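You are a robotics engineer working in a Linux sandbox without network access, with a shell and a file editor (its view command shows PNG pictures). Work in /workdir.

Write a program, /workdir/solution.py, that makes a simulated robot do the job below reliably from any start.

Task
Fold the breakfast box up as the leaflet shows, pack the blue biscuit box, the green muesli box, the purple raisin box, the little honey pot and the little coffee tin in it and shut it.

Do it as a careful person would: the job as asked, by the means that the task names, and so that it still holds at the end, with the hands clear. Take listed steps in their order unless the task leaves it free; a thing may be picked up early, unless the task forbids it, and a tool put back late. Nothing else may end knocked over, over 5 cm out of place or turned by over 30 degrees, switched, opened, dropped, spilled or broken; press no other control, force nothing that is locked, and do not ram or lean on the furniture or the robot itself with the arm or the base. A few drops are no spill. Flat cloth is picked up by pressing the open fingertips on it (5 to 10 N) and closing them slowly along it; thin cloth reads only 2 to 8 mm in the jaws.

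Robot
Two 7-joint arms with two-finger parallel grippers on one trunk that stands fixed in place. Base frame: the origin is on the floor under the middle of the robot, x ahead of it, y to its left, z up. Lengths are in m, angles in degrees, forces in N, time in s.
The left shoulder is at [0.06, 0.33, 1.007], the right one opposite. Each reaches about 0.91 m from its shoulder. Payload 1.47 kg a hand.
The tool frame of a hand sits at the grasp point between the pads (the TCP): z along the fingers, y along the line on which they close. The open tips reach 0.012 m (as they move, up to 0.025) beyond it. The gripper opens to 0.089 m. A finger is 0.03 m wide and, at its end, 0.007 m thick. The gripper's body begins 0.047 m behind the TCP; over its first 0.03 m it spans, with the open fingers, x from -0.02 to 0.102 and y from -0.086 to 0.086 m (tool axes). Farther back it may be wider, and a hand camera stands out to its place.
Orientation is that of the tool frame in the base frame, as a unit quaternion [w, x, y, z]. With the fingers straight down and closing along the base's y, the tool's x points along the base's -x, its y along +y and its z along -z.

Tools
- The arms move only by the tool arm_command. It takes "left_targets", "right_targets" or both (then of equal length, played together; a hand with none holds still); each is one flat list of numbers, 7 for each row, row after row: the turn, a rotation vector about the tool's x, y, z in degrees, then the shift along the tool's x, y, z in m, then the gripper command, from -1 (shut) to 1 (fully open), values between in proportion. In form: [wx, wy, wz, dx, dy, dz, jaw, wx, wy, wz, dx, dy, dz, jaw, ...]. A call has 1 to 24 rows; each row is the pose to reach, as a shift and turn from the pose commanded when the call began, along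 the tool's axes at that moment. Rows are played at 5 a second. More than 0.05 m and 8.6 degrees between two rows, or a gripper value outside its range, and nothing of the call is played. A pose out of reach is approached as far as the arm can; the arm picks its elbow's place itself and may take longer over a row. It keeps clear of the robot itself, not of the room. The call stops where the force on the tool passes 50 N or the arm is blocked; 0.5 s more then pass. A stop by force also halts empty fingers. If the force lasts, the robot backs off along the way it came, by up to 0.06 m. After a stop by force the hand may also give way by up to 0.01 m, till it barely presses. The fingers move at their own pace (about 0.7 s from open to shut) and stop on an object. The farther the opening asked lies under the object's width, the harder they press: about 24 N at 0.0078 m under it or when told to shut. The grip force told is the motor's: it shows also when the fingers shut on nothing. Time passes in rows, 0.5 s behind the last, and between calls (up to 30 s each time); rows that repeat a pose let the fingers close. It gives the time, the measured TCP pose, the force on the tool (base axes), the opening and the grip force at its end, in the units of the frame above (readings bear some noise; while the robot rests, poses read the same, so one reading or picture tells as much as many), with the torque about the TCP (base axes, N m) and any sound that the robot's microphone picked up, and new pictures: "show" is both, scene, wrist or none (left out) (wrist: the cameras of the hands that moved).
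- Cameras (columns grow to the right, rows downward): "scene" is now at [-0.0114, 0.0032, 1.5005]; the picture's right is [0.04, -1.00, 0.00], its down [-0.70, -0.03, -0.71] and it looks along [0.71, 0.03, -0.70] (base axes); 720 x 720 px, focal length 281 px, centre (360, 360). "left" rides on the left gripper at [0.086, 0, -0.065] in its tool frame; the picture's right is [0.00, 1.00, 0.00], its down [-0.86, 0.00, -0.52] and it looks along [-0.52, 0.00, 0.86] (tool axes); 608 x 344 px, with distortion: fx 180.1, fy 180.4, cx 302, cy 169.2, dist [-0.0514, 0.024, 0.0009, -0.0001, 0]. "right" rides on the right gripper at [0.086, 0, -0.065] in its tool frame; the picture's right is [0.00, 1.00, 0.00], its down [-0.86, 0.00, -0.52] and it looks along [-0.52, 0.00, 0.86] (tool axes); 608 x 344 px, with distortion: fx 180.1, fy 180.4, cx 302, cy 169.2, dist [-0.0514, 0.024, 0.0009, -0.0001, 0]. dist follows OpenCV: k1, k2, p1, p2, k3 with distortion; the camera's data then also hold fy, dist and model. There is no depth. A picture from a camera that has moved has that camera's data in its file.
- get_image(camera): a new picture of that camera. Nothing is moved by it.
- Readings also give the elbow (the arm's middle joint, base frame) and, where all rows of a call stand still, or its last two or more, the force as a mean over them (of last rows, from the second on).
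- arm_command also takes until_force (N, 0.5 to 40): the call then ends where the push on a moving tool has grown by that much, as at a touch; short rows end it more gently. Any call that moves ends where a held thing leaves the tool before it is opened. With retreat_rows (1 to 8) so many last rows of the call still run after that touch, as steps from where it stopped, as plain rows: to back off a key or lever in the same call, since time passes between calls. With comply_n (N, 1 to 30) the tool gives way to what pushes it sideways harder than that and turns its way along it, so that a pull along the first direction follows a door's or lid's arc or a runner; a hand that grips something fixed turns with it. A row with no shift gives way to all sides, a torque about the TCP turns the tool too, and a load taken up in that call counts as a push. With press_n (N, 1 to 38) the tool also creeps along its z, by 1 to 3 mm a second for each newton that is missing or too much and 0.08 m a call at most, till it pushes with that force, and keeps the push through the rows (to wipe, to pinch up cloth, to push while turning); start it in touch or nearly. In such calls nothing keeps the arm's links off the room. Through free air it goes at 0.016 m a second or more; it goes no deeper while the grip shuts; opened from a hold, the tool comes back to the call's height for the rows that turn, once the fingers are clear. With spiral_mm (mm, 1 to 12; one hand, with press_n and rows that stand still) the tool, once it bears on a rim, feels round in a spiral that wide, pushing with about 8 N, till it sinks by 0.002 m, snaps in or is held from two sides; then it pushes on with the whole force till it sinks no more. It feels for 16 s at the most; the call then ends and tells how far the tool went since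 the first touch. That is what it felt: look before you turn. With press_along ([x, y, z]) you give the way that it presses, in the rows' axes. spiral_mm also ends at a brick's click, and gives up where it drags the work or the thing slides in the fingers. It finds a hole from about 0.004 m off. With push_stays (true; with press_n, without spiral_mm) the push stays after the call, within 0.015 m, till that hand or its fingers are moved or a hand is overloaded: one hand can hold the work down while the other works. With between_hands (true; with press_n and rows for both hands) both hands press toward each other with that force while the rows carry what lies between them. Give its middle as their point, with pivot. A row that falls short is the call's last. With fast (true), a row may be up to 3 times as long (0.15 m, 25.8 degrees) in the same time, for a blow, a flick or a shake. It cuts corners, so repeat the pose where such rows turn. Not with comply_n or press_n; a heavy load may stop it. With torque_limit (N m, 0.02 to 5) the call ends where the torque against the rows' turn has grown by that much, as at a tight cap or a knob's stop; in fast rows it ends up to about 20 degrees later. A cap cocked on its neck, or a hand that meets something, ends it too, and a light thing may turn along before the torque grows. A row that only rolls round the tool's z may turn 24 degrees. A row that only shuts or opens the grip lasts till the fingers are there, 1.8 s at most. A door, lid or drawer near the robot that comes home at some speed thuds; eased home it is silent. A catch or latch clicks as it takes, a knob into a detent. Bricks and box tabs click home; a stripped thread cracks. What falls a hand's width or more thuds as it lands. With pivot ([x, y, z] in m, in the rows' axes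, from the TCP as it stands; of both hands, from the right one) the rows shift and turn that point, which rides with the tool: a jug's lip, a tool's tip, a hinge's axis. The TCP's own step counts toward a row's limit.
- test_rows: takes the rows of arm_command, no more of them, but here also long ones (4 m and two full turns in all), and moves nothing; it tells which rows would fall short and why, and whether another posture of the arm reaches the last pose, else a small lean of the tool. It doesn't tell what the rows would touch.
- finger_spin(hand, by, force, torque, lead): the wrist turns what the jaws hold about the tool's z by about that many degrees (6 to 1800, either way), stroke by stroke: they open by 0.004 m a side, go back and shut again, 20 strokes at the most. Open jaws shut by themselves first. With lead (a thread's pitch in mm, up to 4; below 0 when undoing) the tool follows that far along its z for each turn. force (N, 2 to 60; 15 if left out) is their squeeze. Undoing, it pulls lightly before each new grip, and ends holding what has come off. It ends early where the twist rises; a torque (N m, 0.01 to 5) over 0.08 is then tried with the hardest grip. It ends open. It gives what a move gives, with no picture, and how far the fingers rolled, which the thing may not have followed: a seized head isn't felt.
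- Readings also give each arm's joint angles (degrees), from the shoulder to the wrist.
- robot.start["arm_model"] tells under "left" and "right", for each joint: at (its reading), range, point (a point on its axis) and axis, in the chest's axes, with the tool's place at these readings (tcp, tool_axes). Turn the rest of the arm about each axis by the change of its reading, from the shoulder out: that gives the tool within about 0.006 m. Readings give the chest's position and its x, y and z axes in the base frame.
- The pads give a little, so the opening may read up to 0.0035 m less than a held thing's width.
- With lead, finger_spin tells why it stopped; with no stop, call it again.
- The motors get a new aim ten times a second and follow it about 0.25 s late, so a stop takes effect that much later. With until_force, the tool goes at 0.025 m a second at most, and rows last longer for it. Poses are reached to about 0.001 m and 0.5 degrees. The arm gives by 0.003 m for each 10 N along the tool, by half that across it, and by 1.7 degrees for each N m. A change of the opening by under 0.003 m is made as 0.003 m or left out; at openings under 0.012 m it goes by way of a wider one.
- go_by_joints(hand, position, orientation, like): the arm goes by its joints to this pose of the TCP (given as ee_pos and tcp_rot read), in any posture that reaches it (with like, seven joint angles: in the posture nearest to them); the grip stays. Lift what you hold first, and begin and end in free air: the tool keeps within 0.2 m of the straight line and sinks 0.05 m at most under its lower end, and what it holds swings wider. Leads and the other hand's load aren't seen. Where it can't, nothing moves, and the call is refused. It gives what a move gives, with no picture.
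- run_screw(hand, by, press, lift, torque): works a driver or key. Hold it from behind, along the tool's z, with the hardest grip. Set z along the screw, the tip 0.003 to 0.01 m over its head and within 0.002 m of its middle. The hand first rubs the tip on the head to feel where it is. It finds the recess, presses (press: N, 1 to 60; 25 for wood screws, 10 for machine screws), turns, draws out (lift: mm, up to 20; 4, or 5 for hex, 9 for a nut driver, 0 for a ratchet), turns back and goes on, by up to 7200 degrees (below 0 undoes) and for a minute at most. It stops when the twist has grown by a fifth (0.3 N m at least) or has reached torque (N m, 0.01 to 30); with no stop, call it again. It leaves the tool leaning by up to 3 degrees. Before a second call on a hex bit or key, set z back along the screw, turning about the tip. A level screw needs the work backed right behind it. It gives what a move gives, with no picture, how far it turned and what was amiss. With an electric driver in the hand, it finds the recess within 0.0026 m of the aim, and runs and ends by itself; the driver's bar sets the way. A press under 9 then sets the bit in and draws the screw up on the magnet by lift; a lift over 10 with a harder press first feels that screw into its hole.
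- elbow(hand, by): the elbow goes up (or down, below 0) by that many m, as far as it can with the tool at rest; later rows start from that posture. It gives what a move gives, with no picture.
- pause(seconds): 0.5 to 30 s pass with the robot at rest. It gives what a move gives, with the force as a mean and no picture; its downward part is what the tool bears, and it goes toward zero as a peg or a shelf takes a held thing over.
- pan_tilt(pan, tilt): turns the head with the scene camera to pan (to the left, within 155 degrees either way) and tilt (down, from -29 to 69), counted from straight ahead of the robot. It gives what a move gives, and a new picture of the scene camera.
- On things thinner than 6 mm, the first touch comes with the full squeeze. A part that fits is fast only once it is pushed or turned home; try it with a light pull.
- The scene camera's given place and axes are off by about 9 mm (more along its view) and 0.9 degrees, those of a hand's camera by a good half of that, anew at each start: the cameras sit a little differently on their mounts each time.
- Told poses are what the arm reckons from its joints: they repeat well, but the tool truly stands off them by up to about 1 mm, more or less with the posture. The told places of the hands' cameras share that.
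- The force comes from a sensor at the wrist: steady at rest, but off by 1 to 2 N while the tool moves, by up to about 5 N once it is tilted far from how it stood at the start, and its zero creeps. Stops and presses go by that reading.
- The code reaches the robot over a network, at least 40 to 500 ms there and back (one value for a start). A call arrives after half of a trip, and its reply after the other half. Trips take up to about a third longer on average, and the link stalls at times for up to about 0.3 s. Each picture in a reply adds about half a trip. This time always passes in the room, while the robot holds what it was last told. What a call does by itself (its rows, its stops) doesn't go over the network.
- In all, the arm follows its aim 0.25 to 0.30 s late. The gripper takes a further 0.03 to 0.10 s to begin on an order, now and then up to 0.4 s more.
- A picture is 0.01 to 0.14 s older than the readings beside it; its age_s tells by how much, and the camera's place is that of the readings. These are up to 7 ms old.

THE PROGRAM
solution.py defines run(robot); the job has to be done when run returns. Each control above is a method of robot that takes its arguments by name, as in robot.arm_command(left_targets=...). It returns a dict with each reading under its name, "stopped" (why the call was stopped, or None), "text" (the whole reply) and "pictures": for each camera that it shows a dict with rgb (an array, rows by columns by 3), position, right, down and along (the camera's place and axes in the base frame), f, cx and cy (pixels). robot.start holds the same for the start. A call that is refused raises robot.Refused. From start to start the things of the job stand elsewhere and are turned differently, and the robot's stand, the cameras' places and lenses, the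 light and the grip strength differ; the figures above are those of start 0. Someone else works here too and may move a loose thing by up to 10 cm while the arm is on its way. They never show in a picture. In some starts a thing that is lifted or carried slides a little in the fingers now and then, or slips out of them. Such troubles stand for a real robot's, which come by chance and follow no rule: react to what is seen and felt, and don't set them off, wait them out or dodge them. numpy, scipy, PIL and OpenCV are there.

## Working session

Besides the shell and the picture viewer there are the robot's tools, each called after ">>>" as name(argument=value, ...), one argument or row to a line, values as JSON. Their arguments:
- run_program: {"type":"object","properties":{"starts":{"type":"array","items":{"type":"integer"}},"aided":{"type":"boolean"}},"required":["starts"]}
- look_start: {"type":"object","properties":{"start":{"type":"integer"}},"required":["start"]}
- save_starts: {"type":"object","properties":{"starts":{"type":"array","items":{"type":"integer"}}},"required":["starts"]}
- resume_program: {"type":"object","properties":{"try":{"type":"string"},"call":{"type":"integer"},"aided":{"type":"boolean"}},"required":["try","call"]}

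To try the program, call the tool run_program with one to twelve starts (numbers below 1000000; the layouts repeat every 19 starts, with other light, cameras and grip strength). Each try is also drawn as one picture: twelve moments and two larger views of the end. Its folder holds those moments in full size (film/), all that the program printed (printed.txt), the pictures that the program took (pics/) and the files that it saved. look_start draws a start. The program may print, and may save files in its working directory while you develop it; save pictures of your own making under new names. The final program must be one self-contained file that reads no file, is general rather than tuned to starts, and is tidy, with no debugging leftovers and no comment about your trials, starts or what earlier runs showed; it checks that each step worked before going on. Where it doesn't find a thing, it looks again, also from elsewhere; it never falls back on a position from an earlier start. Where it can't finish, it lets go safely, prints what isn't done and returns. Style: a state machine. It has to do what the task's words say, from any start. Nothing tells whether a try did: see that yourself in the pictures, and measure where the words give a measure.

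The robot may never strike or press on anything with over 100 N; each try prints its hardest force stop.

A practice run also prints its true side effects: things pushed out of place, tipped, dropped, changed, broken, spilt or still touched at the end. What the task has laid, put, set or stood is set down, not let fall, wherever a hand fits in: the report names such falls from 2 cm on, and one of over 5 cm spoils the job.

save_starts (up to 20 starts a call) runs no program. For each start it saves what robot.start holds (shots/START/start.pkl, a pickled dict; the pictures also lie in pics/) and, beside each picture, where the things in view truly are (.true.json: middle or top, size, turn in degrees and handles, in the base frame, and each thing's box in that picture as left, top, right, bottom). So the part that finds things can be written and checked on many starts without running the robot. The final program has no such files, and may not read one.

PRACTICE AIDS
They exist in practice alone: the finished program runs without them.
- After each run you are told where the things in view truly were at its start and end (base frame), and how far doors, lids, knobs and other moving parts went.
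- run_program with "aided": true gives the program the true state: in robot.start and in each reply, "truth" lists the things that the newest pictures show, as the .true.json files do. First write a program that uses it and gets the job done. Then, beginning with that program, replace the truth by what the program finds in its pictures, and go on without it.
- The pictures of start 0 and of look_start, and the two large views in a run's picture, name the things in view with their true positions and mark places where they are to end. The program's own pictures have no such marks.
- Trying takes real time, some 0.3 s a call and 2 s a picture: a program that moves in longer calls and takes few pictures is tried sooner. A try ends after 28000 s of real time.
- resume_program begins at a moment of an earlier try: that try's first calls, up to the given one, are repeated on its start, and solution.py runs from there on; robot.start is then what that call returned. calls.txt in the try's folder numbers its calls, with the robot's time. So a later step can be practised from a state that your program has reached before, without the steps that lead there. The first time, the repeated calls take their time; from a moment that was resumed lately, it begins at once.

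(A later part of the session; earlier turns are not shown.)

```bash
cd /workdir && cat src/c_plans.py
```

```text
# ---------------------------------------------------------------- plans
#
# A plan is a list of moves. It is only geometry, so it can be weighed before anything moves.

CARRY_HEIGHT = 0.028

Move = namedtuple('Move', 'kind paths step wait grip force', defaults=(0.04, 0.0, None, None))


def travel(hand, pose):
    """Through free air, over everything on the table."""
    return Move('travel', {hand: [pose]})


def feel(hand, pose):
    """Slowly, where nothing should be in the way."""
    return Move('feel', {hand: [pose]})


def stroke(hand, poses, step=0.04, wait=0.0, grip=None):
    """Along the poses; then `wait` seconds pass, and the fingers must hold something `grip` thick."""
    return Move('stroke', {hand: list(poses)}, step, wait, grip)


    return Move('together', {'left': left, 'right': right}, 0.01)


def bear(hand, poses, force, step=0.003):
    """Along the poses, pressing down with this force."""
    return Move('bear', {hand: list(poses)}, step, force=force)


def press(hand, box, spot, axes, force):
    """The moves that hold the card down with the shut fingertips, and those that let it go."""
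    z = CARD + FINGER_HALF_WIDTH * abs(axes[2, 0]) + FINGER_END * abs(axes[2, 1])
    touch, near, above = (box.pose([*spot, z + rise], axes) for rise in (0.0, 0.005, 0.07))
    return ([travel(hand, above), feel(hand, near), bear(hand, [touch], force)],
            [stroke(hand, [near], 0.004), stroke(hand, [above])])


Wall = namedtuple('Wall', 'spot along thickness')
FRONT_WALL = Wall((0.0, -0.063), 0, 0.0096)


def side_wall(sign, y=0.0):
    return Wall((sign * HALF_LENGTH, y), 90, CARD)


def pinch(hand, box, wall, camera, z):
    """The moves that take a standing wall between the fingers; they end with the fingertips at height z."""
    axes = attitude(wall.along + 90 - 90 * camera)
    lean = 0.004 * np.sign(wall.spot[0])
    x, y = wall.spot
    return [travel(hand, box.pose([x + lean, y, 0.075], axes, 0.04)),
            feel(hand, box.pose([x + lean, y, z + 0.003], axes, 0.04)),
            stroke(hand, [box.pose([x, y, z + 0.001], axes, 0.02)] * 2 + [box.pose([x, y, z], axes)] * 4,
                   grip=wall.thickness)]


def let_go(hand, pose):
    """Opens the fingers from a pinch at `pose` and lifts them over the walls."""
    opened = pose._replace(width=0.034)
    return [stroke(hand, [opened] * 3 + [shifted(opened, 0.07 * UP)], 0.03)]


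def steering_plan(hand, box, wall, camera, frames, z):
    """Slides and turns the box through the frames by one of its walls."""
    take = pinch(hand, box, wall, camera, z)
    axes = box.axes.T @ take[-1].paths[hand][-1].axes
    path = [frame.pose([*wall.spot, z + 0.002], axes) for frame in frames] + [frames[-1].pose([*wall.spot, z], axes)]
    return take + [stroke(hand, path, 0.012, grip=wall.thickness)] + let_go(hand, path[-1])


def dragging_plan(hand, box, spot, camera, shift):
    """Slides the flat blank along under the spread fingertips."""
    axes = attitude(camera)
    touch, near, above = (box.pose([*spot, CARD + rise], axes, OPEN) for rise in (0.0, 0.005, 0.07))
    return [travel(hand, above), feel(hand, near), bear(hand, [touch, shifted(touch, shift)], 9, 0.002),
            stroke(hand, [shifted(near, shift)], 0.004), stroke(hand, [shifted(above, shift)])]


class Lifter:
    """The two spread fingertips at a panel's free edge. Places are (outward from the crease, height)."""

    def __init__(self, hand, box, crease, outward, length, width, camera=1):
        self.hand, self.box, self.length, self.width, self.camera = hand, box, length, width, camera
        self.crease, self.outward = np.array([*crease, 0.0]), heading(outward)

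    def pose(self, first, second=None):
        aside = np.cross(UP, self.outward) * (self.width + 0.007) / 2
        one, other = (self.crease + self.outward * out + UP * z + aside * sign
                      for sign, (out, z) in ((1, first), (-1, second or first)))
        y = unit(one - other)
        x = unit(np.cross(y, UP))
        axes = np.column_stack([x * self.camera, -y * self.camera, -np.cross(x, y)])
        return self.box.pose((one + other) / 2 + FINGER_HALF_WIDTH * x, axes, self.width)

    def stroke(self, places, step, wait=0.0):
        return stroke(self.hand, [self.pose(place) for place in places], step, wait)

    def catch(self, bite):
        """One fingertip presses on the edge and rubs it up; the other one then gets under it."""
        end = self.length
        above, near, down = (self.pose((end + 0.006, z), (end + 0.014, z + 0.0005)) for z in (0.07, 0.006, 0.0))
        steps = [((end - bite, 0.0), (end, 0.0005)), ((end - bite, 0.006), (end, 0.0005)),
                 ((end, 0.006), (end - bite, 0.0005)), ((end, 0.003), (end - bite, 0.003))]
        return [travel(self.hand, above), feel(self.hand, near),
                bear(self.hand, [down] + [self.pose(*step) for step in steps], 2.2)]

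    def at_edge(self, angle, bite):
        bite = np.interp(angle, [20, 45], [bite, 0.002])
        under = np.interp(angle, [10, 60, 90], [0.005, 0.006, 0.012])
        return (self.length - bite) * cosd(angle), (self.length - 0.3 * bite) * sind(angle) - under

    def lift(self, start, goal, bite):
        """Raises the panel by its edge from the angle `start` to `goal`."""
        lowest = np.degrees(0.009 / self.length)
        if start < lowest + 4:
            moves = self.catch(bite)
        else:
            out, z = self.at_edge(max(lowest, min(start, goal) - 12), bite)
            moves = [travel(self.hand, self.pose((out + bite + 0.012, z + 0.07))),
                     feel(self.hand, self.pose((out + bite + 0.012, z)))]
        angles = np.linspace(max(lowest, min(start, goal) - 12), goal, 20)
        return moves + [self.stroke([self.at_edge(angle, bite) for angle in angles], 0.012)]

    def on_face(self, angles):
        radius = self.length - 0.012
        return [(radius * cosd(angle) + CARD / 2 * sind(angle), radius * sind(angle) + CARD / 2 * (1 - cosd(angle)))
                for angle in angles]

    def fold(self, start, goal, bite):
        """Raises the panel and bends it on to `goal`, where it is held so that the crease sets."""
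        moves = self.lift(start, 90, bite)
        if goal > 95:
            moves.append(self.stroke(self.on_face(np.linspace(95, goal, 10)), 0.01, wait=8))
        return moves + [self.stroke(self.on_face(np.linspace(goal, 90, 5)) + [(0.03, 0.04), (0.035, 0.08)], 0.02)]


def side_plan(box, angles, sign, worker, camera, holding):
    """Folds a side up while the other hand holds the base down with the attitude `holding`."""
    hold, release = press(OTHER[worker], box, (-sign * 0.03, 0.0), holding, 17)
    lifter = Lifter(worker, box, (sign * HALF_LENGTH, 0.0), 90 - 90 * sign, 0.0505, OPEN, camera)
    return hold + lifter.fold(angles[SIDE_NAME[sign] + ' side'], 140, 0.007) + release


def ear_plan(box, end, ears):
    """Sweeps ears in at the front (end -1) or the back (1); `ears` gives each side's angle and how far to bend it."""
    worker = 'left' if end > 0 else 'right'
    axes = attitude(90 * end)

    def behind(sign, angle, z=0.016):
        gap = CARD / 2 + FINGER_HALF_WIDTH * abs(sind(angle)) + 0.013 * abs(cosd(angle))
        return box.pose([sign * (HALF_LENGTH - 0.04 * sind(angle) + gap * cosd(angle)),
                         end * (EAR_HINGE + 0.04 * cosd(angle) + gap * sind(angle)), z], axes)

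    moves, release = press(OTHER[worker], box, (0.0, -end * 0.105), attitude(-90 * end, 15, -90 * end), 17)
    for sign, (start, goal) in ears.items():
        start = min(start, 90) - 32
        moves += [travel(worker, behind(sign, start, 0.075)), feel(worker, behind(sign, start)),
                  stroke(worker, [behind(sign, angle) for angle in np.linspace(start, goal, 20)], 0.012, wait=5),
                  stroke(worker, [behind(sign, angle) for angle in np.linspace(goal, 70, 6)]
                         + [behind(sign, 70, 0.075)])]
    return moves + release


def front_plan(box, angles):
    """Raises the front wall, rolls the inner wall over the ears and presses its tabs home."""
    wall = side_wall(-1, 0.028)
    moves = pinch('left', box, wall, 1, 0.006)
    pinched = moves[-1].paths['left'][-1]
    moves.append(stroke('left', [pressing('left', box.pose([*wall.spot, CARD], attitude(90)), 10)], 0.004))

    lifter = Lifter('right', box, (0.0, -HALF_DEPTH), -90, 0.1045, 0.045)
    moves += lifter.lift(angles['front wall'], 80, 0.007)
    moves += [lifter.stroke([(0.01, 0.09), (0.0, 0.09), (-0.01, 0.088), (-0.02, 0.082), (-0.03, 0.074),
                             (-0.038, 0.064), (-0.04, 0.056), (-0.04, 0.048)], 0.004, wait=3),
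              lifter.stroke([(-0.034, 0.08), (0.0, 0.11), (0.05, 0.12)], 0.006)]

    def astride(inner, z, width):
        """The fingers on both sides of the wall, the inner one's face at y = `inner`."""
        return box.pose([0.02, inner - width / 2, z], attitude(0), width)

    moves += [travel('right', astride(-0.13, 0.12, 0.04)),
              stroke('right', [astride(-0.125, 0.08, 0.04), astride(-0.045, 0.08, 0.04)], 0.01),
              stroke('right', [astride(-0.033, 0.065, 0.04)]
                     + [astride(inner, z, inner + 0.069) for inner, z in (
                         (-0.030, 0.054), (-0.030, 0.046), (-0.031, 0.038), (-0.034, 0.030), (-0.039, 0.024),
                         (-0.043, 0.02), (-0.042, 0.014), (-0.042, 0.007))], 0.003),
              stroke('right', [astride(inner, 0.007, width) for inner, width in (
                  (-0.045, 0.02), (-0.050, 0.012), (-0.055, 0.006), (-0.06, 0.0), (-0.063, 0.0)) for _ in range(4)],
                  wait=6),
              stroke('right', [astride(-0.063, 0.014, 0.0)] * 4, 0.002, wait=3, grip=FRONT_WALL.thickness),
              stroke('right', [astride(-0.048, 0.014, 0.03)] * 3 + [astride(-0.048, 0.08, 0.03)], 0.03)]
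    return moves + locking_plan(box) + [stroke('left', [pinched], 0.004)] + let_go('left', pinched)


def locking_plan(box, x=0.03):
    """Presses on the front wall's top, so that the inner wall's tabs go into their slots."""
    above, near, pressed = (box.pose([x, -0.0605, z], attitude(0)) for z in (0.085, 0.058, 0.038))
    return [travel('right', above), stroke('right', [near], 0.01), stroke('right', [pressed], 0.002, wait=1),
            stroke('right', [near], 0.005), stroke('right', [above])]


def lid_edge_plan(box, angles, name, goal):
    """Creases the flap or a wing while the right hand holds the lid down."""
    crease, outward, length, width, spot, holding = {
        'flap': ((0.0, 0.2395), 90, 0.0415, OPEN, (0.0, 0.17), attitude(0, 22, -90)),
        'right wing': ((0.0965, 0.195), 0, 0.0425, 0.03, (-0.01, 0.17), attitude(150, 22, -90)),
        'left wing': ((-0.0965, 0.195), 180, 0.0425, 0.03, (0.02, 0.17), attitude(0, 25, -90))}[name]
    hold, release = press('right', box, spot, holding, 20)
    return hold + Lifter('left', box, crease, outward, length, width).fold(angles[name], goal, 0.006) + release


BACK_CREASE = np.array([0.0, HALF_DEPTH, CARD / 2])
LID_CREASE = np.array([0.0, HALF_DEPTH, 0.0513])
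LID_DEPTH = 0.123


def on_panel(crease, radius, angle, off=0.0):
    """A point `off` outside a panel that rises from a crease along x at this angle to the table."""
    return crease + [0.0, radius * cosd(angle) + off * sind(angle), radius * sind(angle) - off * cosd(angle)]


def back_plan(box):
    """Tips the box by its front wall to get the left hand under the lid, which then raises the back wall."""
    moves = pinch('right', box, FRONT_WALL, 1, 0.008)
    pinched = moves[-1].paths['right'][-1]
    foot = box.world([0.0, -0.068, 0.0])
    tips = [turn(angle * box.axes[:, 0]) for angle in np.linspace(0, 9, 6)]
    tipped = [Pose(foot + tip @ (pinched.tcp - foot), tip @ pinched.axes, 0.0) for tip in tips]
    axes = attitude(0, 55, 90)

    def under(angles):
        return [box.pose(on_panel(BACK_CREASE, np.interp(angle, [60, 90], [0.152, 0.11]), angle, 0.007), axes)
                for angle in angles]

    return moves + [travel('left', box.pose([0.0, 0.31, 0.09], axes)),
                    stroke('right', tipped, grip=FRONT_WALL.thickness),
                    feel('left', box.pose([0.0, 0.29, 0.02], axes)),
                    stroke('left', [box.pose([0.0, 0.222, 0.02], axes)], 0.015), stroke('right', tipped[::-1]),
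                    stroke('left', under(np.linspace(12, 97, 14)), 0.015, wait=5),
                    stroke('left', under(np.linspace(97, 38, 9)) + [box.pose([0.0, 0.26, 0.08], axes)], 0.02),
                    *let_go('right', pinched)]


def shutting_plan(box, angles):
    """The left hand brings the lid over; the right one holds the box and then steers the flap in."""
    def pusher(gap, back_wall=None):
        """The open left hand, with one finger on the lid, open by `gap` degrees, and one behind the back wall."""
        lean = np.interp(gap, [0, 35, 60], [15, 45, 55])
        off = CARD / 2 + 0.003 * abs(sind(lean - gap))
        radius = ((OPEN + 0.003) * cosd(lean) + off * sind(gap) - 0.0019) / cosd(gap) if gap < 38 else 0.078
        finger = on_panel(LID_CREASE, radius, 180 - gap, off)
        if back_wall is not None:
            finger = on_panel(BACK_CREASE, np.interp(back_wall, [60, 90], [0.152, 0.128]), back_wall, 0.003)
        return box.pose(finger - (OPEN / 2 + 0.003) * np.array([0, -cosd(lean), sind(lean)]),
                        attitude(0, lean, 90), OPEN)

    def horn(y, z):
        """The right hand, low and a little open, with its upper fingertip at (y, z)."""
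        return box.pose([0, y, z] - (0.0125 + FINGER_END) * np.array([0, cosd(62), sind(62)]),
                        attitude(0, 62, -90), 0.025)

    def on_flap(gap, fold):
        return horn(*on_panel(on_panel(LID_CREASE, LID_DEPTH, 180 - gap), 0.033, 180 - gap + fold, CARD / 2)[1:])

    def on_wall(*places):
        return [box.pose([0, y, z], attitude(0, 55, -90), 0.008) for y, z in places]

    start = angles['back wall'] - 10
    lowering, tucking = np.linspace(40, 27, 10), np.linspace(27, 15, 13)
    return [travel('right', *on_wall((-0.075, 0.075))), stroke('right', on_wall((-0.068, 0.0525)), 0.01),
            stroke('right', on_wall((-0.065, 0.049), (-0.065, 0.040)), 0.003),
            travel('left', shifted(pusher(90, start), 0.06 * box.axes[:, 1])),
            stroke('left', [pusher(90, angle) for angle in np.linspace(start, 90, 10)], 0.02),
            stroke('left', [pusher(gap) for gap in np.linspace(90, 40, 14)], 0.01),
            stroke('right', on_wall((-0.07, 0.054), (-0.1, 0.075)), 0.005),
            stroke('right', [horn(-0.1, 0.15), on_flap(40, 25)]),
            stroke('right', [on_flap(40, fold) for fold in np.linspace(25, 92, 8)], 0.01),
            together([pusher(gap) for gap in lowering], [on_flap(gap, 92) for gap in lowering]),
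            stroke('right', [horn(-0.055, 0.073), horn(-0.038, 0.073)], 0.003),
            together([pusher(gap) for gap in tucking],
                     [horn(-0.038, np.interp(gap, [18, 27], [0.064, 0.073])) for gap in tucking]),
            stroke('right', [horn(-0.06, 0.064)], 0.004), stroke('right', [horn(-0.1, 0.08)], 0.02),
            stroke('left', [pusher(gap) for gap in np.linspace(15, 0, 10)], 0.005, wait=8),
            stroke('left', [shifted(pusher(0), rise * UP) for rise in (0.005, 0.02, 0.08)], 0.01)]


def grip_width(thing, axes):
    return thing.length if abs(axes[0, 1]) > 0.7 else thing.width


def gripping(thing, place, axes, play=-0.005):
    """The pose that grips a thing with the attitude `axes` in its frame, with `play` at each finger."""
    width = grip_width(thing, axes)
    pose = place.pose([0.0, 0.0, 0.008 + 0.006 * np.hypot(*axes[:2, 2])], axes, width)
    return pose._replace(width=min(width + 2 * play, OPEN))


def taking_plan(hand, thing, place, axes):
    """Its first pose shows the thing to the hand's camera."""
    around = gripping(thing, place, axes, 0.0095)
    return [travel(hand, shifted(around, -0.09 * around.axes[:, 2])), feel(hand, around),
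            stroke(hand, [gripping(thing, place, axes)] * 4, grip=grip_width(thing, axes))]


def carrying_plan(hand, thing, place, axes, way, goal):
    """Takes a thing, carries it low over the table and through the frames `way`, and sets it down at `goal`."""
    stops = [gripping(thing, frame, axes) for frame in (place.moved(dz=CARRY_HEIGHT), *way)]
    path = [pose for start, end in zip(stops, stops[1:]) for pose in (*swing_through(hand, start, end), end)]
    return taking_plan(hand, thing, place, axes) + [
        stroke(hand, stops[:1] * 2 + path, 0.025, grip=grip_width(thing, axes)),
        Move('set down', {hand: [gripping(thing, goal, axes, 0.003)]})]


def looking_pose(box, spot, camera, height):
    """A pose from which the hand's camera looks down on a spot in the box frame."""
    return box.pose([*spot, height] - 0.045 * heading(camera), attitude(camera, 12, camera + 180), OPEN)


def hand_balls(hand, pose):
    """The hand and forearm as balls: x, y, z and radius."""
    finger, knuckle, tip = pose.width / 2 + 0.006, 0.02 + 0.42 * pose.width, tip_length(pose.width)
    balls = np.array([ball for side in (-1, 1) for ball in (
        (0, side * finger, tip - 0.014, 0.015), (0, side * finger, tip - 0.035, 0.015),
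        (0, side * knuckle, -0.06, 0.026), (0.075, side * 0.02, -0.075, 0.03))]
        + [(0, 0, z, 0.048) for z in (-0.1, -0.15, -0.2, -0.265)])
    balls[:, :3] = pose.tcp + balls[:, :3] @ pose.axes.T
    wrist = balls[-1, :3]
    toward_elbow = unit(unit(shoulder(hand) - wrist) + 0.4 * UP)
    return np.vstack([balls, *[(*(wrist + toward_elbow * length), 0.05) for length in (0.08, 0.16, 0.24)]])


def gap_between(balls, others):
    return (cdist(balls[:, :3], others[:, :3]) - balls[:, 3:] - others[:, 3]).min()


def box_balls(box, angles):
    """The edges of all panels as small balls."""
    rims = box.world(np.vstack([PANELS[name].rim @ axes.T + shift for name, (axes, shift) in fold_up(angles).items()]))
    return np.column_stack([rims, np.full(len(rims), CARD / 2)])


def thing_balls(thing, place):
    """The thing as a row of balls as wide as it is."""
    half = (thing.length - thing.width) / 2
    radius = thing.width * (0.5 if thing.round else 0.62)
    return np.array([(*place.world([x, 0, thing.height / 2]), radius) for x in (-half, 0, half)])
```

```bash
cd /workdir && cat src/d_job.py
```

```text
# ---------------------------------------------------------------- weighing plans

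AMPLE = 0.012


def key_poses(poses, every=5):
    return poses[:-1:every] + poses[-1:]


def room_of(plan, table, needed=-np.inf):
    """The least margin, in m, that a plan leaves to the arms' limits, anything tall and the table's edge."""
    room = np.inf
    for move in plan:
        for hand, poses in move.paths.items():
            poses = key_poses(poses)
            room = min(room, comfort(hand, poses))
            for pose in poses:
                if room < needed:
                    return room
                balls = hand_balls(hand, pose)
                room = min(room, table.clearance(balls[:-3]) - 0.005)
                if tip_of(pose)[2] < table.height + 0.003:
                    room = min(room, balls[[0, 4], 0].min() - table.front + 0.008)
    return room


def best_plan(plans, room):
    """The first plan with ample room, or else the one with the most, if it has any."""
    most, best = 0.0, None
    for plan in plans:
        margin = room(plan, most)
        if margin >= AMPLE:
            return plan
        if margin >= most:
            most, best = margin, plan
    return best


def swept_by(plan):
    """The balls that the hands fill while they carry out a plan."""
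    return np.vstack([hand_balls(hand, pose)[:8] for move in plan for hand, poses in move.paths.items()
                      for pose in key_poses(poses, 2)])


def lies_at(thing, place, goal, distance):
    return (np.linalg.norm((place.origin - goal.origin)[:2]) < distance
            and (thing.round or abs(wrap(place.yaw - goal.yaw, 180)) < 12))


def frames_between(start, goal, swing, lead):
    """Frames from `start` to `goal`; with `lead` above 0 the slide comes before the turn, below 0 after it."""
    shift = goal.origin - start.origin
    count = int(4 + (1 + abs(lead)) * max(abs(swing) / 4, np.linalg.norm(shift) / 0.012))

    def timed(share, early):
        return np.clip(share * (1 + abs(lead)) - max(0, -early), 0, 1)

    return [start.moved(*(shift * timed(share, lead))[:2], swing * timed(share, -lead))
            for share in np.linspace(0, 1, count)]


# ---------------------------------------------------------------- the job

HEAD_TILT = 52
USUAL_TABLE_HEIGHT = 0.74
SIDE_UP = 68
OVER_WALL = 0.068
PAD_GIVE = 0.0003


class Job:
    """What is known of the table, the box and the things, and the means to look at them and move them."""

    def __init__(self, robot):
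        self.robot = robot
        self.arms = Arms(robot)
        self.cameras = {name: Camera(name) for name in ('scene', *SIDEWAYS)}
        self.table = None
        self.box = None
        self.angles = dict(FLAT)
        self.expected = {}
        self.places = {}
        self.packed = set()
        self.locked = False
        self.seen = False
        self.tries = Counter()

    def count(self, task, most):
        self.tries[task] += 1
        if self.tries[task] > most:
            raise GiveUp(f'no headway with the {task}')

    # ---- looking

    def picture(self, camera):
        return View(self.cameras[camera], self.robot.get_image(camera=camera)['pictures'][camera])

    def level(self):
        """A fingertip height that clears the box."""
        corners = np.vstack(panel_corners(self.angles) + panel_corners({**self.angles, **self.expected}))
        return self.table.height + max(0.075, corners[:, 2].max() + 0.035)

    def go_home(self, but=None):
        for hand in sorted(SIDEWAYS, key=lambda hand: -tip_of(self.arms.aim[hand])[2]):
            if hand != but and np.linalg.norm(self.arms.aim[hand].tcp - Arms.home(hand).tcp) > 0.02:
                self.arms.travel(hand, Arms.home(hand), self.level() + 0.03)

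    def head_views(self):
        """Pictures of the table with the hands out of the way: straight ahead first, then from aside."""
        self.go_home()
        yield self.picture('scene')
        for pan in (25, -25):
            self.arms.note(self.robot.pan_tilt(pan=pan, tilt=HEAD_TILT))
            view = self.picture('scene')
            self.arms.note(self.robot.pan_tilt(pan=0, tilt=HEAD_TILT))
            yield view

    def find_box(self):
        grid = Grid((0.2, -0.75), (1.1, 0.75), 0.005)
        for view in self.head_views():
            for angles in ({**self.angles, **self.expected}, self.angles):
                box = search_box(view, grid, self.table.height, angles, self.box)
                if box:
                    self.box, _ = fit_box([view], box, angles)
                    return view
        raise Trouble('the box is nowhere to be seen')

    def view_of_box(self, hand, camera, height):
        """A picture from above the box, or as near to that as the hand gets."""
        middle = self.box.world([0.0, 0.04, 0.0])
        inward = unit((shoulder(hand) - middle) * [1, 1, 0]) @ self.box.axes
        plans = ([travel(hand, looking_pose(self.box, ([0.0, 0.04, 0.0] + inward * back)[:2], camera, height))]
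                 for back in np.arange(0, 0.3, 0.02))
        plan = best_plan(plans, self.room)
        if not plan:
            return None
        self.arms.travel(hand, plan[0].paths[hand][0], self.level() + 0.03)
        return self.picture(hand)

    def look_at_box(self):
        """Finds the box's frame and the angles of the creases that were worked on last."""
        height = max(0.21, self.level() - self.table.height + 0.02)
        sprung = ['back wall'] if self.locked else ['right side', 'left side']
        likely = {**{name: self.angles[name] for name in sprung}, **self.expected}
        for _ in range(3):
            hand, camera = max(product(SIDEWAYS, (0, 180)), key=lambda choice: self.room(
                [travel(choice[0], looking_pose(self.box, (0.0, 0.04), choice[1], height))]))
            self.go_home(but=hand)
            view = self.view_of_box(hand, camera, height)
            if view:
                box, _ = max((fit_box([view], self.box, {**self.angles, **change}) for change in (likely, {})),
                             key=lambda fit: fit[1])
                angles = fit_angles(view, box, self.angles, likely)
                box, share = fit_box([view], box, angles, spans=(0.005, 0.003))
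                if share > 0.55:
                    self.box, self.angles, self.expected = box, angles, {}
                    return view
            self.find_box()
        raise Trouble('the box does not look as it should')

    def table_views(self):
        """Pictures of the table from the head, then from each hand over its half."""
        yield from self.head_views()
        for hand, y in product(SIDEWAYS, (0.42, 0.15)):
            spots = (Frame(x, y * SIDEWAYS[hand], self.table.height, 0.0) for x in (0.58, 0.5, 0.42))
            plan = best_plan(([travel(hand, looking_pose(spot, (0.0, 0.0), 0, 0.26))] for spot in spots), self.room)
            if plan:
                self.go_home(but=hand)
                self.arms.travel(hand, plan[0].paths[hand][0], self.level() + 0.03)
                yield self.picture(hand)

    def box_hides(self, view, thing, place):
        points = self.box.local(thing_balls(thing, place)[:, :3])
        return (first_hit(fold_up(self.angles), self.box.local(view.eye()), points) < 1).any()

    def look_for_things(self, from_above):
        """Sees which things lie in the box and where the others are.

        A place that is known stays as it is while the picture agrees with it or the box hides it.
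        """
        known, self.places = self.places, {}
        if self.locked:
            grid = Grid(self.box.origin - 0.16, self.box.origin + 0.16, 0.001)
            inside = (np.abs(self.box.local(grid.points(0))[..., :2]) < (0.09, 0.05)).all(axis=-1)
            for thing in THINGS:
                place = find_thing(from_above, thing, grid, self.table.height + CARD, inside)
                if place:
                    self.places[thing] = place
                    self.packed.add(thing)
        grid = Grid((0.28, -0.7), (1.0, 0.7), 0.002)
        points = grid.points(self.table.height)
        allowed = (points[..., 0] > self.table.front - 0.01) & (Table.grid.look_up(self.table.free, points) > 0.012)
        if self.locked:
            allowed &= (np.abs(self.box.local(points)[..., :2]) > (0.11, 0.075)).any(axis=-1)
        views = self.table_views()
        while len(self.places) < len(THINGS) and (view := next(views, None)):
            for thing in [thing for thing in THINGS if thing not in self.places]:
                apart = np.all([np.linalg.norm(points - other.origin, axis=-1) > 0.03
                                for other in self.places.values()], axis=0)
                place = find_thing(view, thing, grid, self.table.height, allowed & apart)
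                old = None if thing in self.packed else known.get(thing)
                if old and (lies_at(thing, place, old, 0.012) if place else self.box_hides(view, thing, old)):
                    place = old
                if place:
                    self.places[thing] = place
                    self.packed.discard(thing)

    def look(self):
        if not self.seen:
            view = self.look_at_box()
            if not self.is_shut():
                self.look_for_things(view)
            self.seen = True

    def is_shut(self):
        return self.angles['back wall'] > 78 and self.angles['lid'] > 80

    def feel_table(self):
        """The table's height, by a touch on the middle of the blank."""
        plans = ([travel(hand, self.box.pose([0.0, 0.0, 0.05], attitude(camera)))]
                 for hand, camera in product(SIDEWAYS, (0, 90, -90, 180)))
        plan = best_plan(plans, self.room)
        if not plan:
            raise Trouble('no hand gets at the blank')
        (hand, (above,)), = plan[0].paths.items()
        self.perform(plan)
        if not self.arms.feel(hand, shifted(above, -0.09 * UP), 3):
            raise Trouble('the table is not where it seemed to be')
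        self.arms.bear(hand, [self.arms.aim[hand]], 8, 0.004)
        height = tip_of(self.arms.measured(hand)._replace(width=0.0))[2] - CARD + PAD_GIVE
        self.arms.move(hand, [above], 0.02)
        return height

    # ---- moving

    def room(self, plan, needed=-np.inf):
        return room_of(plan, self.table, needed)

    def room_to_carry(self, thing, box, plan, needed=-np.inf):
        """The margin of a carrying plan, also to the box at `box` and, for the load, to the table's edge."""
        room = self.room(plan, needed)
        if room < needed:
            return room
        (hand, poses), = plan[3].paths.items()
        path = rows_through(poses[0], poses, 0.025)
        tips = np.array([tip_of(pose) for pose in path])
        walls = box_balls(box, self.angles)
        walls = walls[walls[:, 2] > self.table.height + 0.012]
        if not len(walls):
            return room
        balls = [hand_balls(hand, pose)[:-3] for pose in path]
        if thing in self.packed:
            return min(room, gap_between(np.vstack(balls), walls) + 0.008)
        low = tips[tips[:, 2] < self.table.height + CARRY_HEIGHT + 0.015]
        balls.append(np.column_stack([low, np.full(len(low), thing.length / 2 + 0.003)]))
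        nearest = min(self.table.front + 0.015, tips[0, 0] - AMPLE)
        return min(room, gap_between(np.vstack(balls), walls), tips[:, 0].min() - nearest)

    def perform(self, plan):
        self.seen = False
        arms = self.arms
        for move in plan:
            (hand, poses), *_ = move.paths.items()
            if move.kind == 'travel':
                near = np.linalg.norm((poses[0].tcp - arms.aim[hand].tcp)[:2]) < 0.03
                arms.travel(hand, poses[0], 0.0 if near else self.level())
            elif move.kind == 'feel':
                if arms.feel(hand, poses[0], 5):
                    raise Trouble(f'something is in the way of the {hand} hand')
            elif move.kind == 'bear':
                arms.bear(hand, poses, move.force, move.step)
            elif move.kind == 'together':
                arms.move_both(move.paths['left'], move.paths['right'], move.step)
            else:
                arms.move(hand, poses, move.step)
            if move.wait:
                arms.pause(move.wait)
            if move.grip and not move.grip - 0.0045 < arms.width(hand) < move.grip + 0.003:
                raise Trouble(f'the {hand} hand has not got hold')

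    def set_down(self, hand, opened):
        """Lowers the load till it rests and lets it go, unless it comes to rest much too high."""
        arms = self.arms
        arms.feel(hand, shifted(opened, -0.005 * UP)._replace(width=arms.aim[hand].width), 2.5)
        if arms.measured(hand).tcp[2] > opened.tcp[2] + 0.025:
            return False
        arms.carrying = None
        opened = arms.aim[hand]._replace(width=opened.width)
        arms.move(hand, [opened] * 3 + [shifted(opened, 0.08 * UP)], 0.02)
        return True

    def carry(self, thing, plan):
        """Carries out a carrying plan; where the thing cannot be set down, it is taken back."""
        (hand, (opened,)), = plan[4].paths.items()
        del self.places[thing]
        self.perform(plan[:3])
        self.arms.carrying = thing.name
        self.perform(plan[3:4])
        if not self.set_down(hand, opened):
            self.arms.move(hand, plan[3].paths[hand][::-1], 0.025)
            self.set_down(hand, plan[1].paths[hand][0])
            raise Trouble(f'something is in the way of the {thing.name}')

    def move_thing(self, thing, plans):
        """Looks at a thing from near by and carries it by the best of `plans(place)`; tells whether there was one."""
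        looked_from = None
        for _ in range(4):
            place = self.places[thing]
            plan = best_plan(plans(place), lambda plan, needed: self.room_to_carry(thing, self.box, plan, needed))
            if not plan:
                return looked_from is not None
            (hand, (pose,)), = plan[0].paths.items()
            if looked_from and looked_from[0] == hand and is_near(pose, looked_from[1], 0.012, 15):
                self.carry(thing, plan)
                return True
            self.count(thing.name, 30)
            self.go_home(but=hand)
            self.perform(plan[:1])
            looked_from = hand, pose
            grid = Grid(place.origin - 0.12, place.origin + 0.12, 0.0008)
            self.places[thing] = find_thing(self.picture(hand), thing, grid, place.origin[2])
            if not self.places[thing]:
                break
        del self.places[thing]
        raise Trouble(f'the {thing.name} is not where it was')

    def grips(self, thing, place, box=None, upright=False):
        """The hands and attitudes that can take a thing beside the others and the box, the plainest first."""
        others = [thing_balls(other, at) for other, at in self.places.items() if other != thing]
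        others = np.vstack(others + ([box_balls(box, self.angles)] if box else []) + [np.zeros((1, 4))])
        cameras = range(0, 360, 30) if thing.round else (90, -90) if upright else (90, -90, 0, 180)
        hands = sorted(SIDEWAYS, key=lambda hand: np.linalg.norm(place.origin - shoulder(hand)))
        for hand, lean in product(hands, (0,) if upright else (0, 15, -15, 30, -30)):
            for camera in sorted(cameras, key=lambda camera: abs(
                    roll(hand, gripping(thing, place, attitude(camera))) + 40)):
                axes = attitude(camera, lean, camera)
                plan = taking_plan(hand, thing, place, axes)
                if self.room(plan, 0) >= 0 and gap_between(swept_by(plan), others) > -0.005:
                    yield hand, camera, axes

    def park(self, thing, zone):
        """Puts a thing aside, out of `zone` and of the place where the box is worked on; tells whether it can."""
        station = self.station()
        later = np.array([(*station.world([x, y, 0]), 0.1) for x in (-0.14, 0, 0.14)
                          for y in np.arange(-0.16, 0.33, 0.06)]
                         + [(*self.box.toward(station, share).origin, 0.3) for share in (0, 0.5, 1)])
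        others = np.array([at.origin for other, at in self.places.items() if other != thing]).reshape(-1, 3)
        bare = cv2.erode(self.table.bare.astype(np.uint8), disc(0.06 / Table.grid.cell))

        def plans(place):
            spots = [np.array([x, y, self.table.height]) for x in np.arange(0.36, 0.8, 0.03)
                     for y in np.arange(-0.54, 0.55, 0.03)]
            spots = [spot for spot in spots if Table.grid.look_up(bare, spot)
                     and (np.linalg.norm(others - spot, axis=1) > 0.105).all()
                     and gap_between(np.array([[*spot, 0.045]]), zone) > 0.01]
            spots.sort(key=lambda spot: np.linalg.norm(spot - place.origin)
                       - 20 * min(0.0, gap_between(np.array([[*spot, 0.045]]), later)))
            grips = [grip for _, of_hand in groupby(self.grips(thing, place, self.box), key=lambda grip: grip[0])
                     for grip in islice(of_hand, 4)]
            for spot, (hand, _, axes), swing in product(spots[:80], grips, (0, 40, -40, 80, -80)):
                goal = Frame(*spot, place.yaw + swing)
                if any(self.room(taking_plan(hand, thing, goal, attitude(camera)), AMPLE) >= AMPLE
                       for camera in (90, -90)):
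                    yield carrying_plan(hand, thing, place, axes, [goal.moved(dz=CARRY_HEIGHT)], goal)

        return self.move_thing(thing, plans)

    def clear(self, zone):
        """Parks a thing that lies in the zone; tells whether the zone was clear already."""
        for thing, place in self.places.items():
            if thing not in self.packed and gap_between(thing_balls(thing, place), zone) < 0.008:
                if not self.park(thing, zone):
                    raise Trouble(f'there is no way to move the {thing.name}')
                return False
        return True

    def station(self):
        """The box's frame at which both hands get at it best: lengthwise ahead, with the lid to the left."""
        return Frame(max(0.49, self.table.front + 0.125), -0.1, self.table.height, 0.0)

    def swept_by_box(self, frames):
        outline = box_balls(Frame(0, 0, 0, 0), self.angles)[::3]
        return np.vstack([np.column_stack([frame.world(outline[:, :3]), outline[:, 3]]) for frame in frames])

    def leg(self, start, goal):
        """A plan that steers the box from `start` to `goal` by a wall that stands, and the frames on the way.

        A blank that is still flat is dragged a part of the way.
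        """
        walls = [FRONT_WALL] if self.locked else []
        if self.angles['back wall'] < 20:
            walls += [side_wall(sign) for sign, side in SIDE_NAME.items() if self.angles[side + ' side'] > SIDE_UP]

        def steerings():
            nearest = wrap(goal.yaw - start.yaw)
            needed = min(0.015, self.table.clearance(self.swept_by_box([start])) - 0.002)
            for swing, lead in product((nearest, nearest - 360 * np.sign(nearest)), (0, 1, -1)):
                frames = frames_between(start, goal, swing, lead)
                if abs(swing) < 240 and self.table.clearance(self.swept_by_box(frames[2:])) > needed:
                    for wall, hand, camera in product(walls, SIDEWAYS, (1, -1)):
                        yield steering_plan(hand, start, wall, camera, frames, 0.028), frames

        def drags():
            shift = goal.origin - start.origin
            shift *= 0.06 / max(0.06, np.linalg.norm(shift))
            for y, hand, camera in product((0.0, 0.1, 0.18, -0.1), SIDEWAYS, (0, 90, 180, -90)):
                yield (dragging_plan(hand, start, (0.0, y), camera, shift),
                       [start.moved(*(shift * share)[:2]) for share in (0, 0.5, 1)])

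        return best_plan(steerings() if walls else drags(), lambda leg, needed: self.room(leg[0], needed))

    def first_of_two_legs(self, goal):
        """A leg to a frame halfway round, from which another one leads to `goal`."""
        nearest = wrap(goal.yaw - self.box.yaw)
        for swing, spot in product((nearest, nearest - 360 * np.sign(nearest)), (goal, self.box, self.station())):
            halfway = Frame(*spot.origin, self.box.yaw + swing / 2)
            if abs(swing) > 20 and self.leg(halfway, goal) and (leg := self.leg(self.box, halfway)):
                return leg
        return None

    def bring_box(self, room_at, yaws, near):
        """Takes the box toward another frame, near `near`, with ample `room_at(frame)`; tells whether there is one."""
        x, y, z = self.station().origin
        goals = [Frame(x + dx, y + dy, z, yaw) for dx in (0, 0.02, -0.02, 0.04, 0.06, 0.08)
                 for dy in (0, 0.03, -0.03, 0.06, -0.06, 0.1, 0.14, 0.18) for yaw in yaws]
        goals = [goal for goal in goals
                 if np.linalg.norm(goal.origin - self.box.origin) > 0.01 or abs(wrap(goal.yaw - self.box.yaw)) > 7]
        goals.sort(key=lambda goal: np.linalg.norm(goal.origin - near.origin) + 0.001 * abs(wrap(goal.yaw - near.yaw)))

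        @cache
        def margin(goal):
            clearance = self.table.clearance(box_balls(goal, self.angles)) - 0.01
            return (min(clearance, room_at(goal)) if clearance > 0 else clearance) - 0.004

        for leg_to in (lambda goal: self.leg(self.box, goal), self.first_of_two_legs):
            goal = best_plan(goals, lambda goal, needed: margin(goal) if margin(goal) < needed or leg_to(goal) else -1)
            if goal:
                plan, frames = leg_to(goal)
                if self.clear(np.vstack([self.swept_by_box(frames), swept_by(plan)])):
                    self.count('moving of the box', 25)
                    self.box = frames[-1]
                    self.perform(plan)
                return True
        return False

    def work(self, task, plans, expected, yaws=(0,)):
        """Carries out one of `plans(box)`, which should leave the angles `expected`, or else makes room for it."""
        def room_at(box):
            plan = best_plan(plans(box), self.room)
            return self.room(plan) if plan else -1

        plan = np.abs(wrap(np.array(yaws) - self.box.yaw)).min() < 10 and best_plan(plans(self.box), self.room)
        if not plan:
            if not self.bring_box(room_at, yaws, self.station()):
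                raise Trouble('there is no place where the hands get at the box')
        elif self.clear(np.vstack([swept_by(plan), box_balls(self.box, self.angles)])):
            self.count(task, 5)
            try:
                self.perform(plan)
            finally:
                self.expected = expected

    def recover(self):
        """Sets down what is held, lets go and takes both hands out of the way."""
        arms = self.arms
        self.seen = False
        for hand in SIDEWAYS:
            arms.aim_at_measured(hand)
        for hand in sorted(SIDEWAYS, key=lambda hand: arms.aim[hand].axes[2, 2], reverse=True):
            if np.linalg.norm(arms.aim[hand].tcp - Arms.home(hand).tcp) < 0.02:
                continue
            loaded, arms.carrying = arms.carrying and arms.width(hand) > 0.025, None
            if loaded:
                arms.feel(hand, shifted(arms.aim[hand], UP * (self.table.height - tip_of(arms.aim[hand])[2])), 2.5)
            opened = arms.aim[hand]._replace(width=min(OPEN, arms.width(hand) + 0.012))
            arms.move(hand, [opened] * 3 + [shifted(opened, -0.07 * opened.axes[:, 2])], 0.015)
        if self.table:
            self.go_home()
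```

```bash
cd /workdir && cat src/e_states.py; cat dev/t_th.py; cat build.sh stub.sh lg.sh; cat dev/vw.py; ls dev runs
```

```text
# ---------------------------------------------------------------- the states
#
# Each state looks first and does one thing; it names the next state only once it sees its own work done.

def survey(job):
    """Finds the table and the blank, feels the table's height and sees how the cameras sit on their mounts."""
    for camera in job.cameras.values():
        camera.mount = np.zeros(6)
    for hand in SIDEWAYS:
        job.arms.take_posture(hand)
    job.arms.note(job.robot.pan_tilt(pan=0, tilt=HEAD_TILT))
    job.table = Table(job.picture('scene'), USUAL_TABLE_HEIGHT)
    views = [job.find_box()]
    job.table = Table(views[0], job.feel_table())
    job.box = Frame(*job.box.origin[:2], job.table.height, job.box.yaw)
    for hand in SIDEWAYS:
        job.go_home(but=hand)
        away = bearing(job.box.origin - shoulder(hand)) - job.box.yaw
        views += filter(None, (job.view_of_box(hand, away + side, height)
                               for side, height in ((-90, 0.21), (0, 0.13), (90, 0.21))))
    box, _ = fit_box(views[1:], job.box, FLAT, (0.035, 0.02))
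    views.append(next(job.head_views()))
    job.box, share = fit_box(views, box, FLAT, (0.03, 0.02, 0.012, 0.005, 0.003), list(job.cameras.values()))
    if share < 0.5:
        raise Trouble('the pictures of the blank do not agree')
    job.table = Table(views[-1], job.table.height)
    return sides


def sides(job):
    job.look()
    flat = [sign for sign, side in SIDE_NAME.items() if job.angles[side + ' side'] <= SIDE_UP]
    if not flat:
        return ears

    def plans(box, sign):
        for worker, camera in product(SIDEWAYS, (1, -1)):
            holder = OTHER[worker]
            stroke_plan = side_plan(box, job.angles, sign, worker, camera, attitude(0))[3:-2]
            if job.room(stroke_plan, 0) < 0:
                continue
            working = np.vstack([hand_balls(worker, pose) for move in stroke_plan
                                 for pose in key_poses(move.paths[worker])])
            holdings = []
            for lean, toward, side in product((12, 24), range(0, 360, 30), (0, 90, -90)):
                holding = attitude(toward + side, lean, toward)
                pose = box.pose([-sign * 0.03, 0, CARD], holding)
                holdings.append((min(gap_between(hand_balls(holder, pose), working),
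                                     job.room([travel(holder, pose)])), holding))
            room, holding = max(holdings, key=lambda option: option[0])
            if room > 0:
                yield side_plan(box, job.angles, sign, worker, camera, holding)

    sign = next((sign for sign in flat if best_plan(plans(job.box, sign), job.room)), flat[0])
    name = SIDE_NAME[sign] + ' side'
    yaws = [job.box.yaw] + ([0, -30, -60, -90, 30, 60, 90] if len(flat) == 1 else [])
    job.work(name, lambda box: plans(box, sign), {name: 81}, yaws)
    return sides


def ears(job):
    job.look()
    for end, word, least, bend in ((-1, 'front', 72, 153), (1, 'back', 78, 162)):
        names = {sign: f'{side} {word} ear' for sign, side in SIDE_NAME.items()}
        short = {sign: (job.angles[name], bend + 3 * job.tries[word + ' ears'])
                 for sign, name in names.items() if job.angles[name] < least}
        if short:
            job.work(word + ' ears', lambda box: [ear_plan(box, end, short)],
                     {names[sign]: 86 for sign in short})
            return ears
    return front_wall


FRONT_LOCKED = dict.fromkeys(('right side', 'left side', 'front wall', 'wall top', 'inner wall',
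                              'right front ear', 'left front ear'), 90.0)


def front_wall(job):
    job.look()
    if job.angles['front wall'] > 80 and job.angles['wall top'] + job.angles['inner wall'] > 140:
        if job.arms.clicks or job.tries['lock'] >= 2:
            job.locked = True
            job.angles.update(FRONT_LOCKED)
            return lid_edges
        job.work('lock', lambda box: [locking_plan(box, -0.03 if job.tries['lock'] else 0.03)], FRONT_LOCKED)
        return front_wall
    job.work('front wall', lambda box: [front_plan(box, job.angles)], FRONT_LOCKED)
    return front_wall


def lid_edges(job):
    job.look()
    for name, least, bend, rest in (('flap', 22, 90, 45), ('right wing', 80, 153, 89), ('left wing', 80, 153, 89)):
        if job.angles[name] < least:
            bend += 4 * job.tries[name] if job.angles[name] > 60 else 0
            job.work(name, lambda box: [lid_edge_plan(box, job.angles, name, bend)], {name: rest})
            return lid_edges
    return back_wall


def back_wall(job):
    job.look()
    if job.angles['back wall'] > 33:
        return packing
    job.work('back wall', lambda box: [back_plan(box)], {'back wall': 44})
    return back_wall


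def slot_of(thing, box):
    return Frame(*box.world([*thing.slot, CARD]), box.yaw)


def packing_plans(job, thing, place, box):
    """The ways to take a thing to its slot: in over the front wall or a side, or straight if it is in the box."""
    x, y = thing.slot
    for hand, camera, axes in job.grips(thing, place, box, upright=True):
        for swing in (0, 180) if thing in job.packed else (0,):
            def at(x, y, z):
                return Frame(*box.world([x, y, z]), box.yaw - 90 - camera + swing)

            if comfort(hand, [gripping(thing, at(x, y, OVER_WALL), axes)]) < 0:
                continue
            ways = [[at(*entry, CARRY_HEIGHT), at(*entry, OVER_WALL), at(x, y, OVER_WALL)]
                    for entry in ((x, -0.125), (-0.18, -0.005), (0.18, -0.005))]
            ways.sort(key=lambda way: np.linalg.norm(way[0].origin - place.origin))
            for way in [[at(x, y, CARD + CARRY_HEIGHT)]] if thing in job.packed else ways:
                yield carrying_plan(hand, thing, place, axes, way, at(x, y, CARD))


def room_to_pack(job, things, box):
    """The least margin for packing these things into the box at the frame `box`."""
    least = np.inf
    for thing in things:
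        room = partial(job.room_to_carry, thing, box)
        plan = best_plan(packing_plans(job, thing, job.places[thing], box), room)
        if not plan:
            return -1
        least = min(least, room(plan))
    return least


def bring_together(job, loose):
    """Moves the box or a thing, so that a hand can take a thing into the box."""
    awkward = [thing for thing in loose if not any(job.grips(thing, job.places[thing], upright=True))]
    for things in [] if awkward else [loose] + [[thing] for thing in loose]:
        if job.bring_box(partial(room_to_pack, job, things), (-75, -60, -90), job.station().moved(0, 0.06, -70)):
            return
    thing = (awkward or loose)[0]
    balls = thing_balls(thing, job.places[thing])
    if not (job.park(thing, box_balls(job.box, job.angles)) or job.bring_box(
            lambda box: gap_between(balls, box_balls(box, job.angles)) - 0.08, (0, -75), job.station())):
        raise Trouble(f'there is no way to take the {thing.name} to the box')


def packing(job):
    job.look()
    loose = [thing for thing in THINGS if thing in job.places and thing not in job.packed]
    astray = [thing for thing in THINGS if thing in job.places and thing in job.packed
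              and not lies_at(thing, job.places[thing], slot_of(thing, job.box), 0.011) and job.tries[thing.name] < 12]
    for thing in astray + loose:
        if job.move_thing(thing, lambda place: packing_plans(job, thing, place, job.box)):
            return packing
    if len(job.packed) == len(THINGS):
        return shutting
    if not loose:
        raise Trouble('not to be seen: ' + ', '.join(thing.name for thing in THINGS if thing not in job.packed))
    bring_together(job, loose)
    return packing


def shutting(job):
    job.look()
    if job.is_shut():
        job.go_home()
        return None
    if len(job.packed) < len(THINGS):
        return packing
    job.work('lid', lambda box: [shutting_plan(box, job.angles)], {'back wall': 88, 'lid': 92, 'flap': 88})
    return shutting


STEPS = {'survey': 'finding the blank', 'sides': 'folding the sides up', 'ears': 'folding the ears in',
         'front_wall': 'locking the front wall', 'lid_edges': "creasing the lid's flap and wings",
         'back_wall': 'raising the back wall', 'packing': 'packing the things', 'shutting': 'shutting the lid'}
MOST_TROUBLES = 8


def run(robot):
    job, state = Job(robot), survey
    troubles = Counter()
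    while state:
        try:
            state = state(job)
        except (Trouble, robot.Refused) as trouble:
            name = state.__name__
            print(f'Trouble in {STEPS[name]}: {trouble}')
            troubles[name] += 1
            with suppress(Trouble, robot.Refused):
                job.recover()
            if troubles[name] >= MOST_TROUBLES or isinstance(trouble, GiveUp):
                print('Not done: ' + ', '.join(list(STEPS.values())[list(STEPS).index(name):]) + '.')
                return
    print('The box is folded, packed and shut.')
import sys,glob,pickle; sys.path.insert(0,'/workdir/dev'); sys.dont_write_bytecode=True
import main as M,vw,numpy as np,cv2,t_cal
def cams_of(d):
    fs=sorted(glob.glob(d+'/look_*.pkl'))
    if fs and int(d.split('/')[-1][:3])>=38: return pickle.load(open(fs[-1],'rb'))[3]
    C=pickle.load(open('/workdir/dev/cams.pkl','rb')) if glob.glob('/workdir/dev/cams.pkl') else {}
    if d not in C:
        cams,vs,tb,T=t_cal.load(d); t_cal.calib(cams,vs[1:],t_cal.first(vs)); C[d]=cams; pickle.dump(C,open('/workdir/dev/cams.pkl','wb'))
    return C[d]
def views(pat):
    for d in sorted(glob.glob('/workdir/runs/'+pat)):
        if '035_start37' in d: continue
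        cams=cams_of(d)
        for f in sorted(glob.glob(d+'/view_*.pkl')):
            cam,p,T,seen,fr=vw.loadview(f); yield f[14:],M.View(cams[cam],p),T,seen,fr
def frame(T,th):
    t=T[th.name]; return M.Frame(*t['centre'][:2],t['centre'][2]-th.height/2,t['yaw'])
if __name__=='__main__':
    P={th:[] for th in M.THINGS}
    for f,v,T,seen,fr in views('03[5678]_*'):
        if not v.camera.on_hand: continue
        for th in M.THINGS:
            if th.name not in seen: continue
            p=frame(T,th); g=M.Grid(p.origin-0.04,p.origin+0.04,0.001); rgb=v.from_above(g,p.origin[2]+th.height)
            if not rgb.any(-1).all() or np.linalg.norm((v.eye()-p.origin)[:2])>0.2: continue
            P[th].append((rgb[30:50,30:50].min(-1).mean()/v.tone,np.clip(rgb,0,255).astype(np.uint8)))
    ims=[]
    for th,L in P.items():
        L.sort(key=lambda x:-x[0]); print(th.colour,len(L)); idx=list(range(0,24,2))+list(np.linspace(24,len(L)-1,6).astype(int)); ims+=[L[min(i,len(L)-1)][1] for i in idx]
    vw.sheet(ims,1.2,18)
#!/bin/sh
cat /workdir/src/*.py > /workdir/dev/main.py
#!/bin/sh
./build.sh
cat > solution.py <<F
import sys; sys.path.insert(0,'/workdir/dev'); sys.dont_write_bytecode=True
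import harness
def run(robot): harness.go(robot,$1)
F
#!/bin/sh
# compact summary of a run's log
grep -vE "^ *[0-9]+ " runs/$1/log.txt | awk '/^==/{printf "%s%s@%s ",(n++?"\n":""),$2,$4; next}{sub(/^ +/,""); printf "%s | ",$0} END{print ""}' | sed -E 's/box \[ ?([-0-9.]+) +([-0-9.]+) *\]/\1,\2/g; s/err \[ ?([-0-9.]+) +([-0-9.]+) *\]/e(\1,\2)/g'
import pickle,cv2,glob,numpy as np
def loadview(f):
    cam,p,png,truth,seen,fr=pickle.load(open(f,'rb')); p=dict(p); p['rgb']=cv2.imdecode(png,1); return cam,p,truth,seen,fr
def sheet(ims,k=1,cols=3):
    ims=[cv2.resize(np.ascontiguousarray(i[:,:,::-1]),None,fx=k,fy=k,interpolation=cv2.INTER_AREA if k<1 else cv2.INTER_CUBIC) for i in ims]
    W=max(i.shape[1] for i in ims); H=max(i.shape[0] for i in ims)
    ims=[cv2.copyMakeBorder(i,0,H-i.shape[0],0,W-i.shape[1],0) for i in ims]
    while len(ims)%cols: ims.append(ims[0]*0)
    cv2.imwrite('/workdir/v/a.png',np.vstack([np.hstack(ims[i:i+cols]) for i in range(0,len(ims),cols)]))

NAME={'flap':'lid flap','right wing':'right lid wing','left wing':'left lid wing'}
def looks(pattern):
    import main as M
    for f in sorted(glob.glob(f'/workdir/runs/{pattern}/look_*.pkl')):
        before,box,angles,mounts,h=pickle.load(open(f,'rb'))
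        vf=glob.glob(f.replace('look_','view_').replace('.pkl','_*.pkl'))
        if not vf: continue
        cam,p,T,seen,fr=loadview(vf[0]); t=T['breakfast box']
        ta={n:(T.get('breakfast box '+NAME.get(n,n),{}).get('now',0.) if n!='base' else 0.) for n in M.PANELS}
        yield dict(file=f,view=M.View(mounts[cam],p),before=before,box=box,angles=angles,tbox=M.Frame(*t['centre'][:2],0.74,t['yaw']),tangles=ta,T=T,tilt=t['tilt'])
def overlay(view,box,angles,k=3,crop=True,gain=1.0):
    import main as M
    placed=M.fold_up(angles); rim=M.visible_rim(placed,box.local(view.eye()))
    px=view.project(box.world(rim.points)); im=np.clip(view.rgb*gain,0,255).astype(np.uint8)
    im=cv2.resize(im,None,fx=k,fy=k,interpolation=cv2.INTER_CUBIC)
    for p in px: cv2.circle(im,tuple(np.round((p+0.5)*k-0.5).astype(int)),1,(0,255,0),-1)
    lo=np.maximum(px.min(0)-12,0).astype(int)*k; hi=(px.max(0)+12).astype(int)*k
    return im[lo[1]:hi[1],lo[0]:hi[0]] if crop else im
def snap(run,call):
    import main as M
    first,d,a,sp=pickle.loads(pickle.load(open(f'/workdir/runs/{run}/snaps.pkl','rb'))[call])
    job=M.Job.__new__(M.Job); job.__dict__.update(d); job.arms=M.Arms.__new__(M.Arms); job.arms.__dict__.update(a)
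    job.places={next(t for t in M.THINGS if t.name==k.name):v for k,v in job.places.items()}
    return job,sp
dev:
base0.py
bot.py
cam.py
cams.pkl
data.pkl
dry.py
dry2.py
ed.py
fitc.py
geo.py
harness.py
kin.py
lay.py
main.py
mont.py
prim.py
spy.py
t1.py
t2.py
t3.py
t_a.py
t_cal.py
t_cal2.py
t_d.py
t_gap.py
t_gap2.py
t_o.py
t_st.py
t_tab.py
t_th.py
t_v.py
t_x.py
tabs.pkl
view.py
vw.py

runs:
002_start11
003_start9
004_start9
005_start9
006_start9
007_start9
008_start9
009_start9
010_start9
011_start11
012_start9
013_start9
014_start9
015_start9
016_start9
017_start9
018_start9
019_start9
020_start9
021_start9
022_start9
023_start9
024_start9
025_start9
026_start9
027_start9
028_start9
029_start9
030_start9
031_start9
032_start10
032_start11
032_start28
032_start47
032_start6
032_start9
033_start0
033_start10
033_start13
033_start18
033_start5
033_start7
034_start9
035_start19
035_start26
035_start32
035_start37
036_start38
036_start39
036_start40
036_start41
036_start42
036_start43
036_start44
036_start45
036_start46
036_start48
036_start49
036_start50
037_start52
037_start53
037_start54
037_start55
038_start56
038_start57
038_start64
038_start70
```

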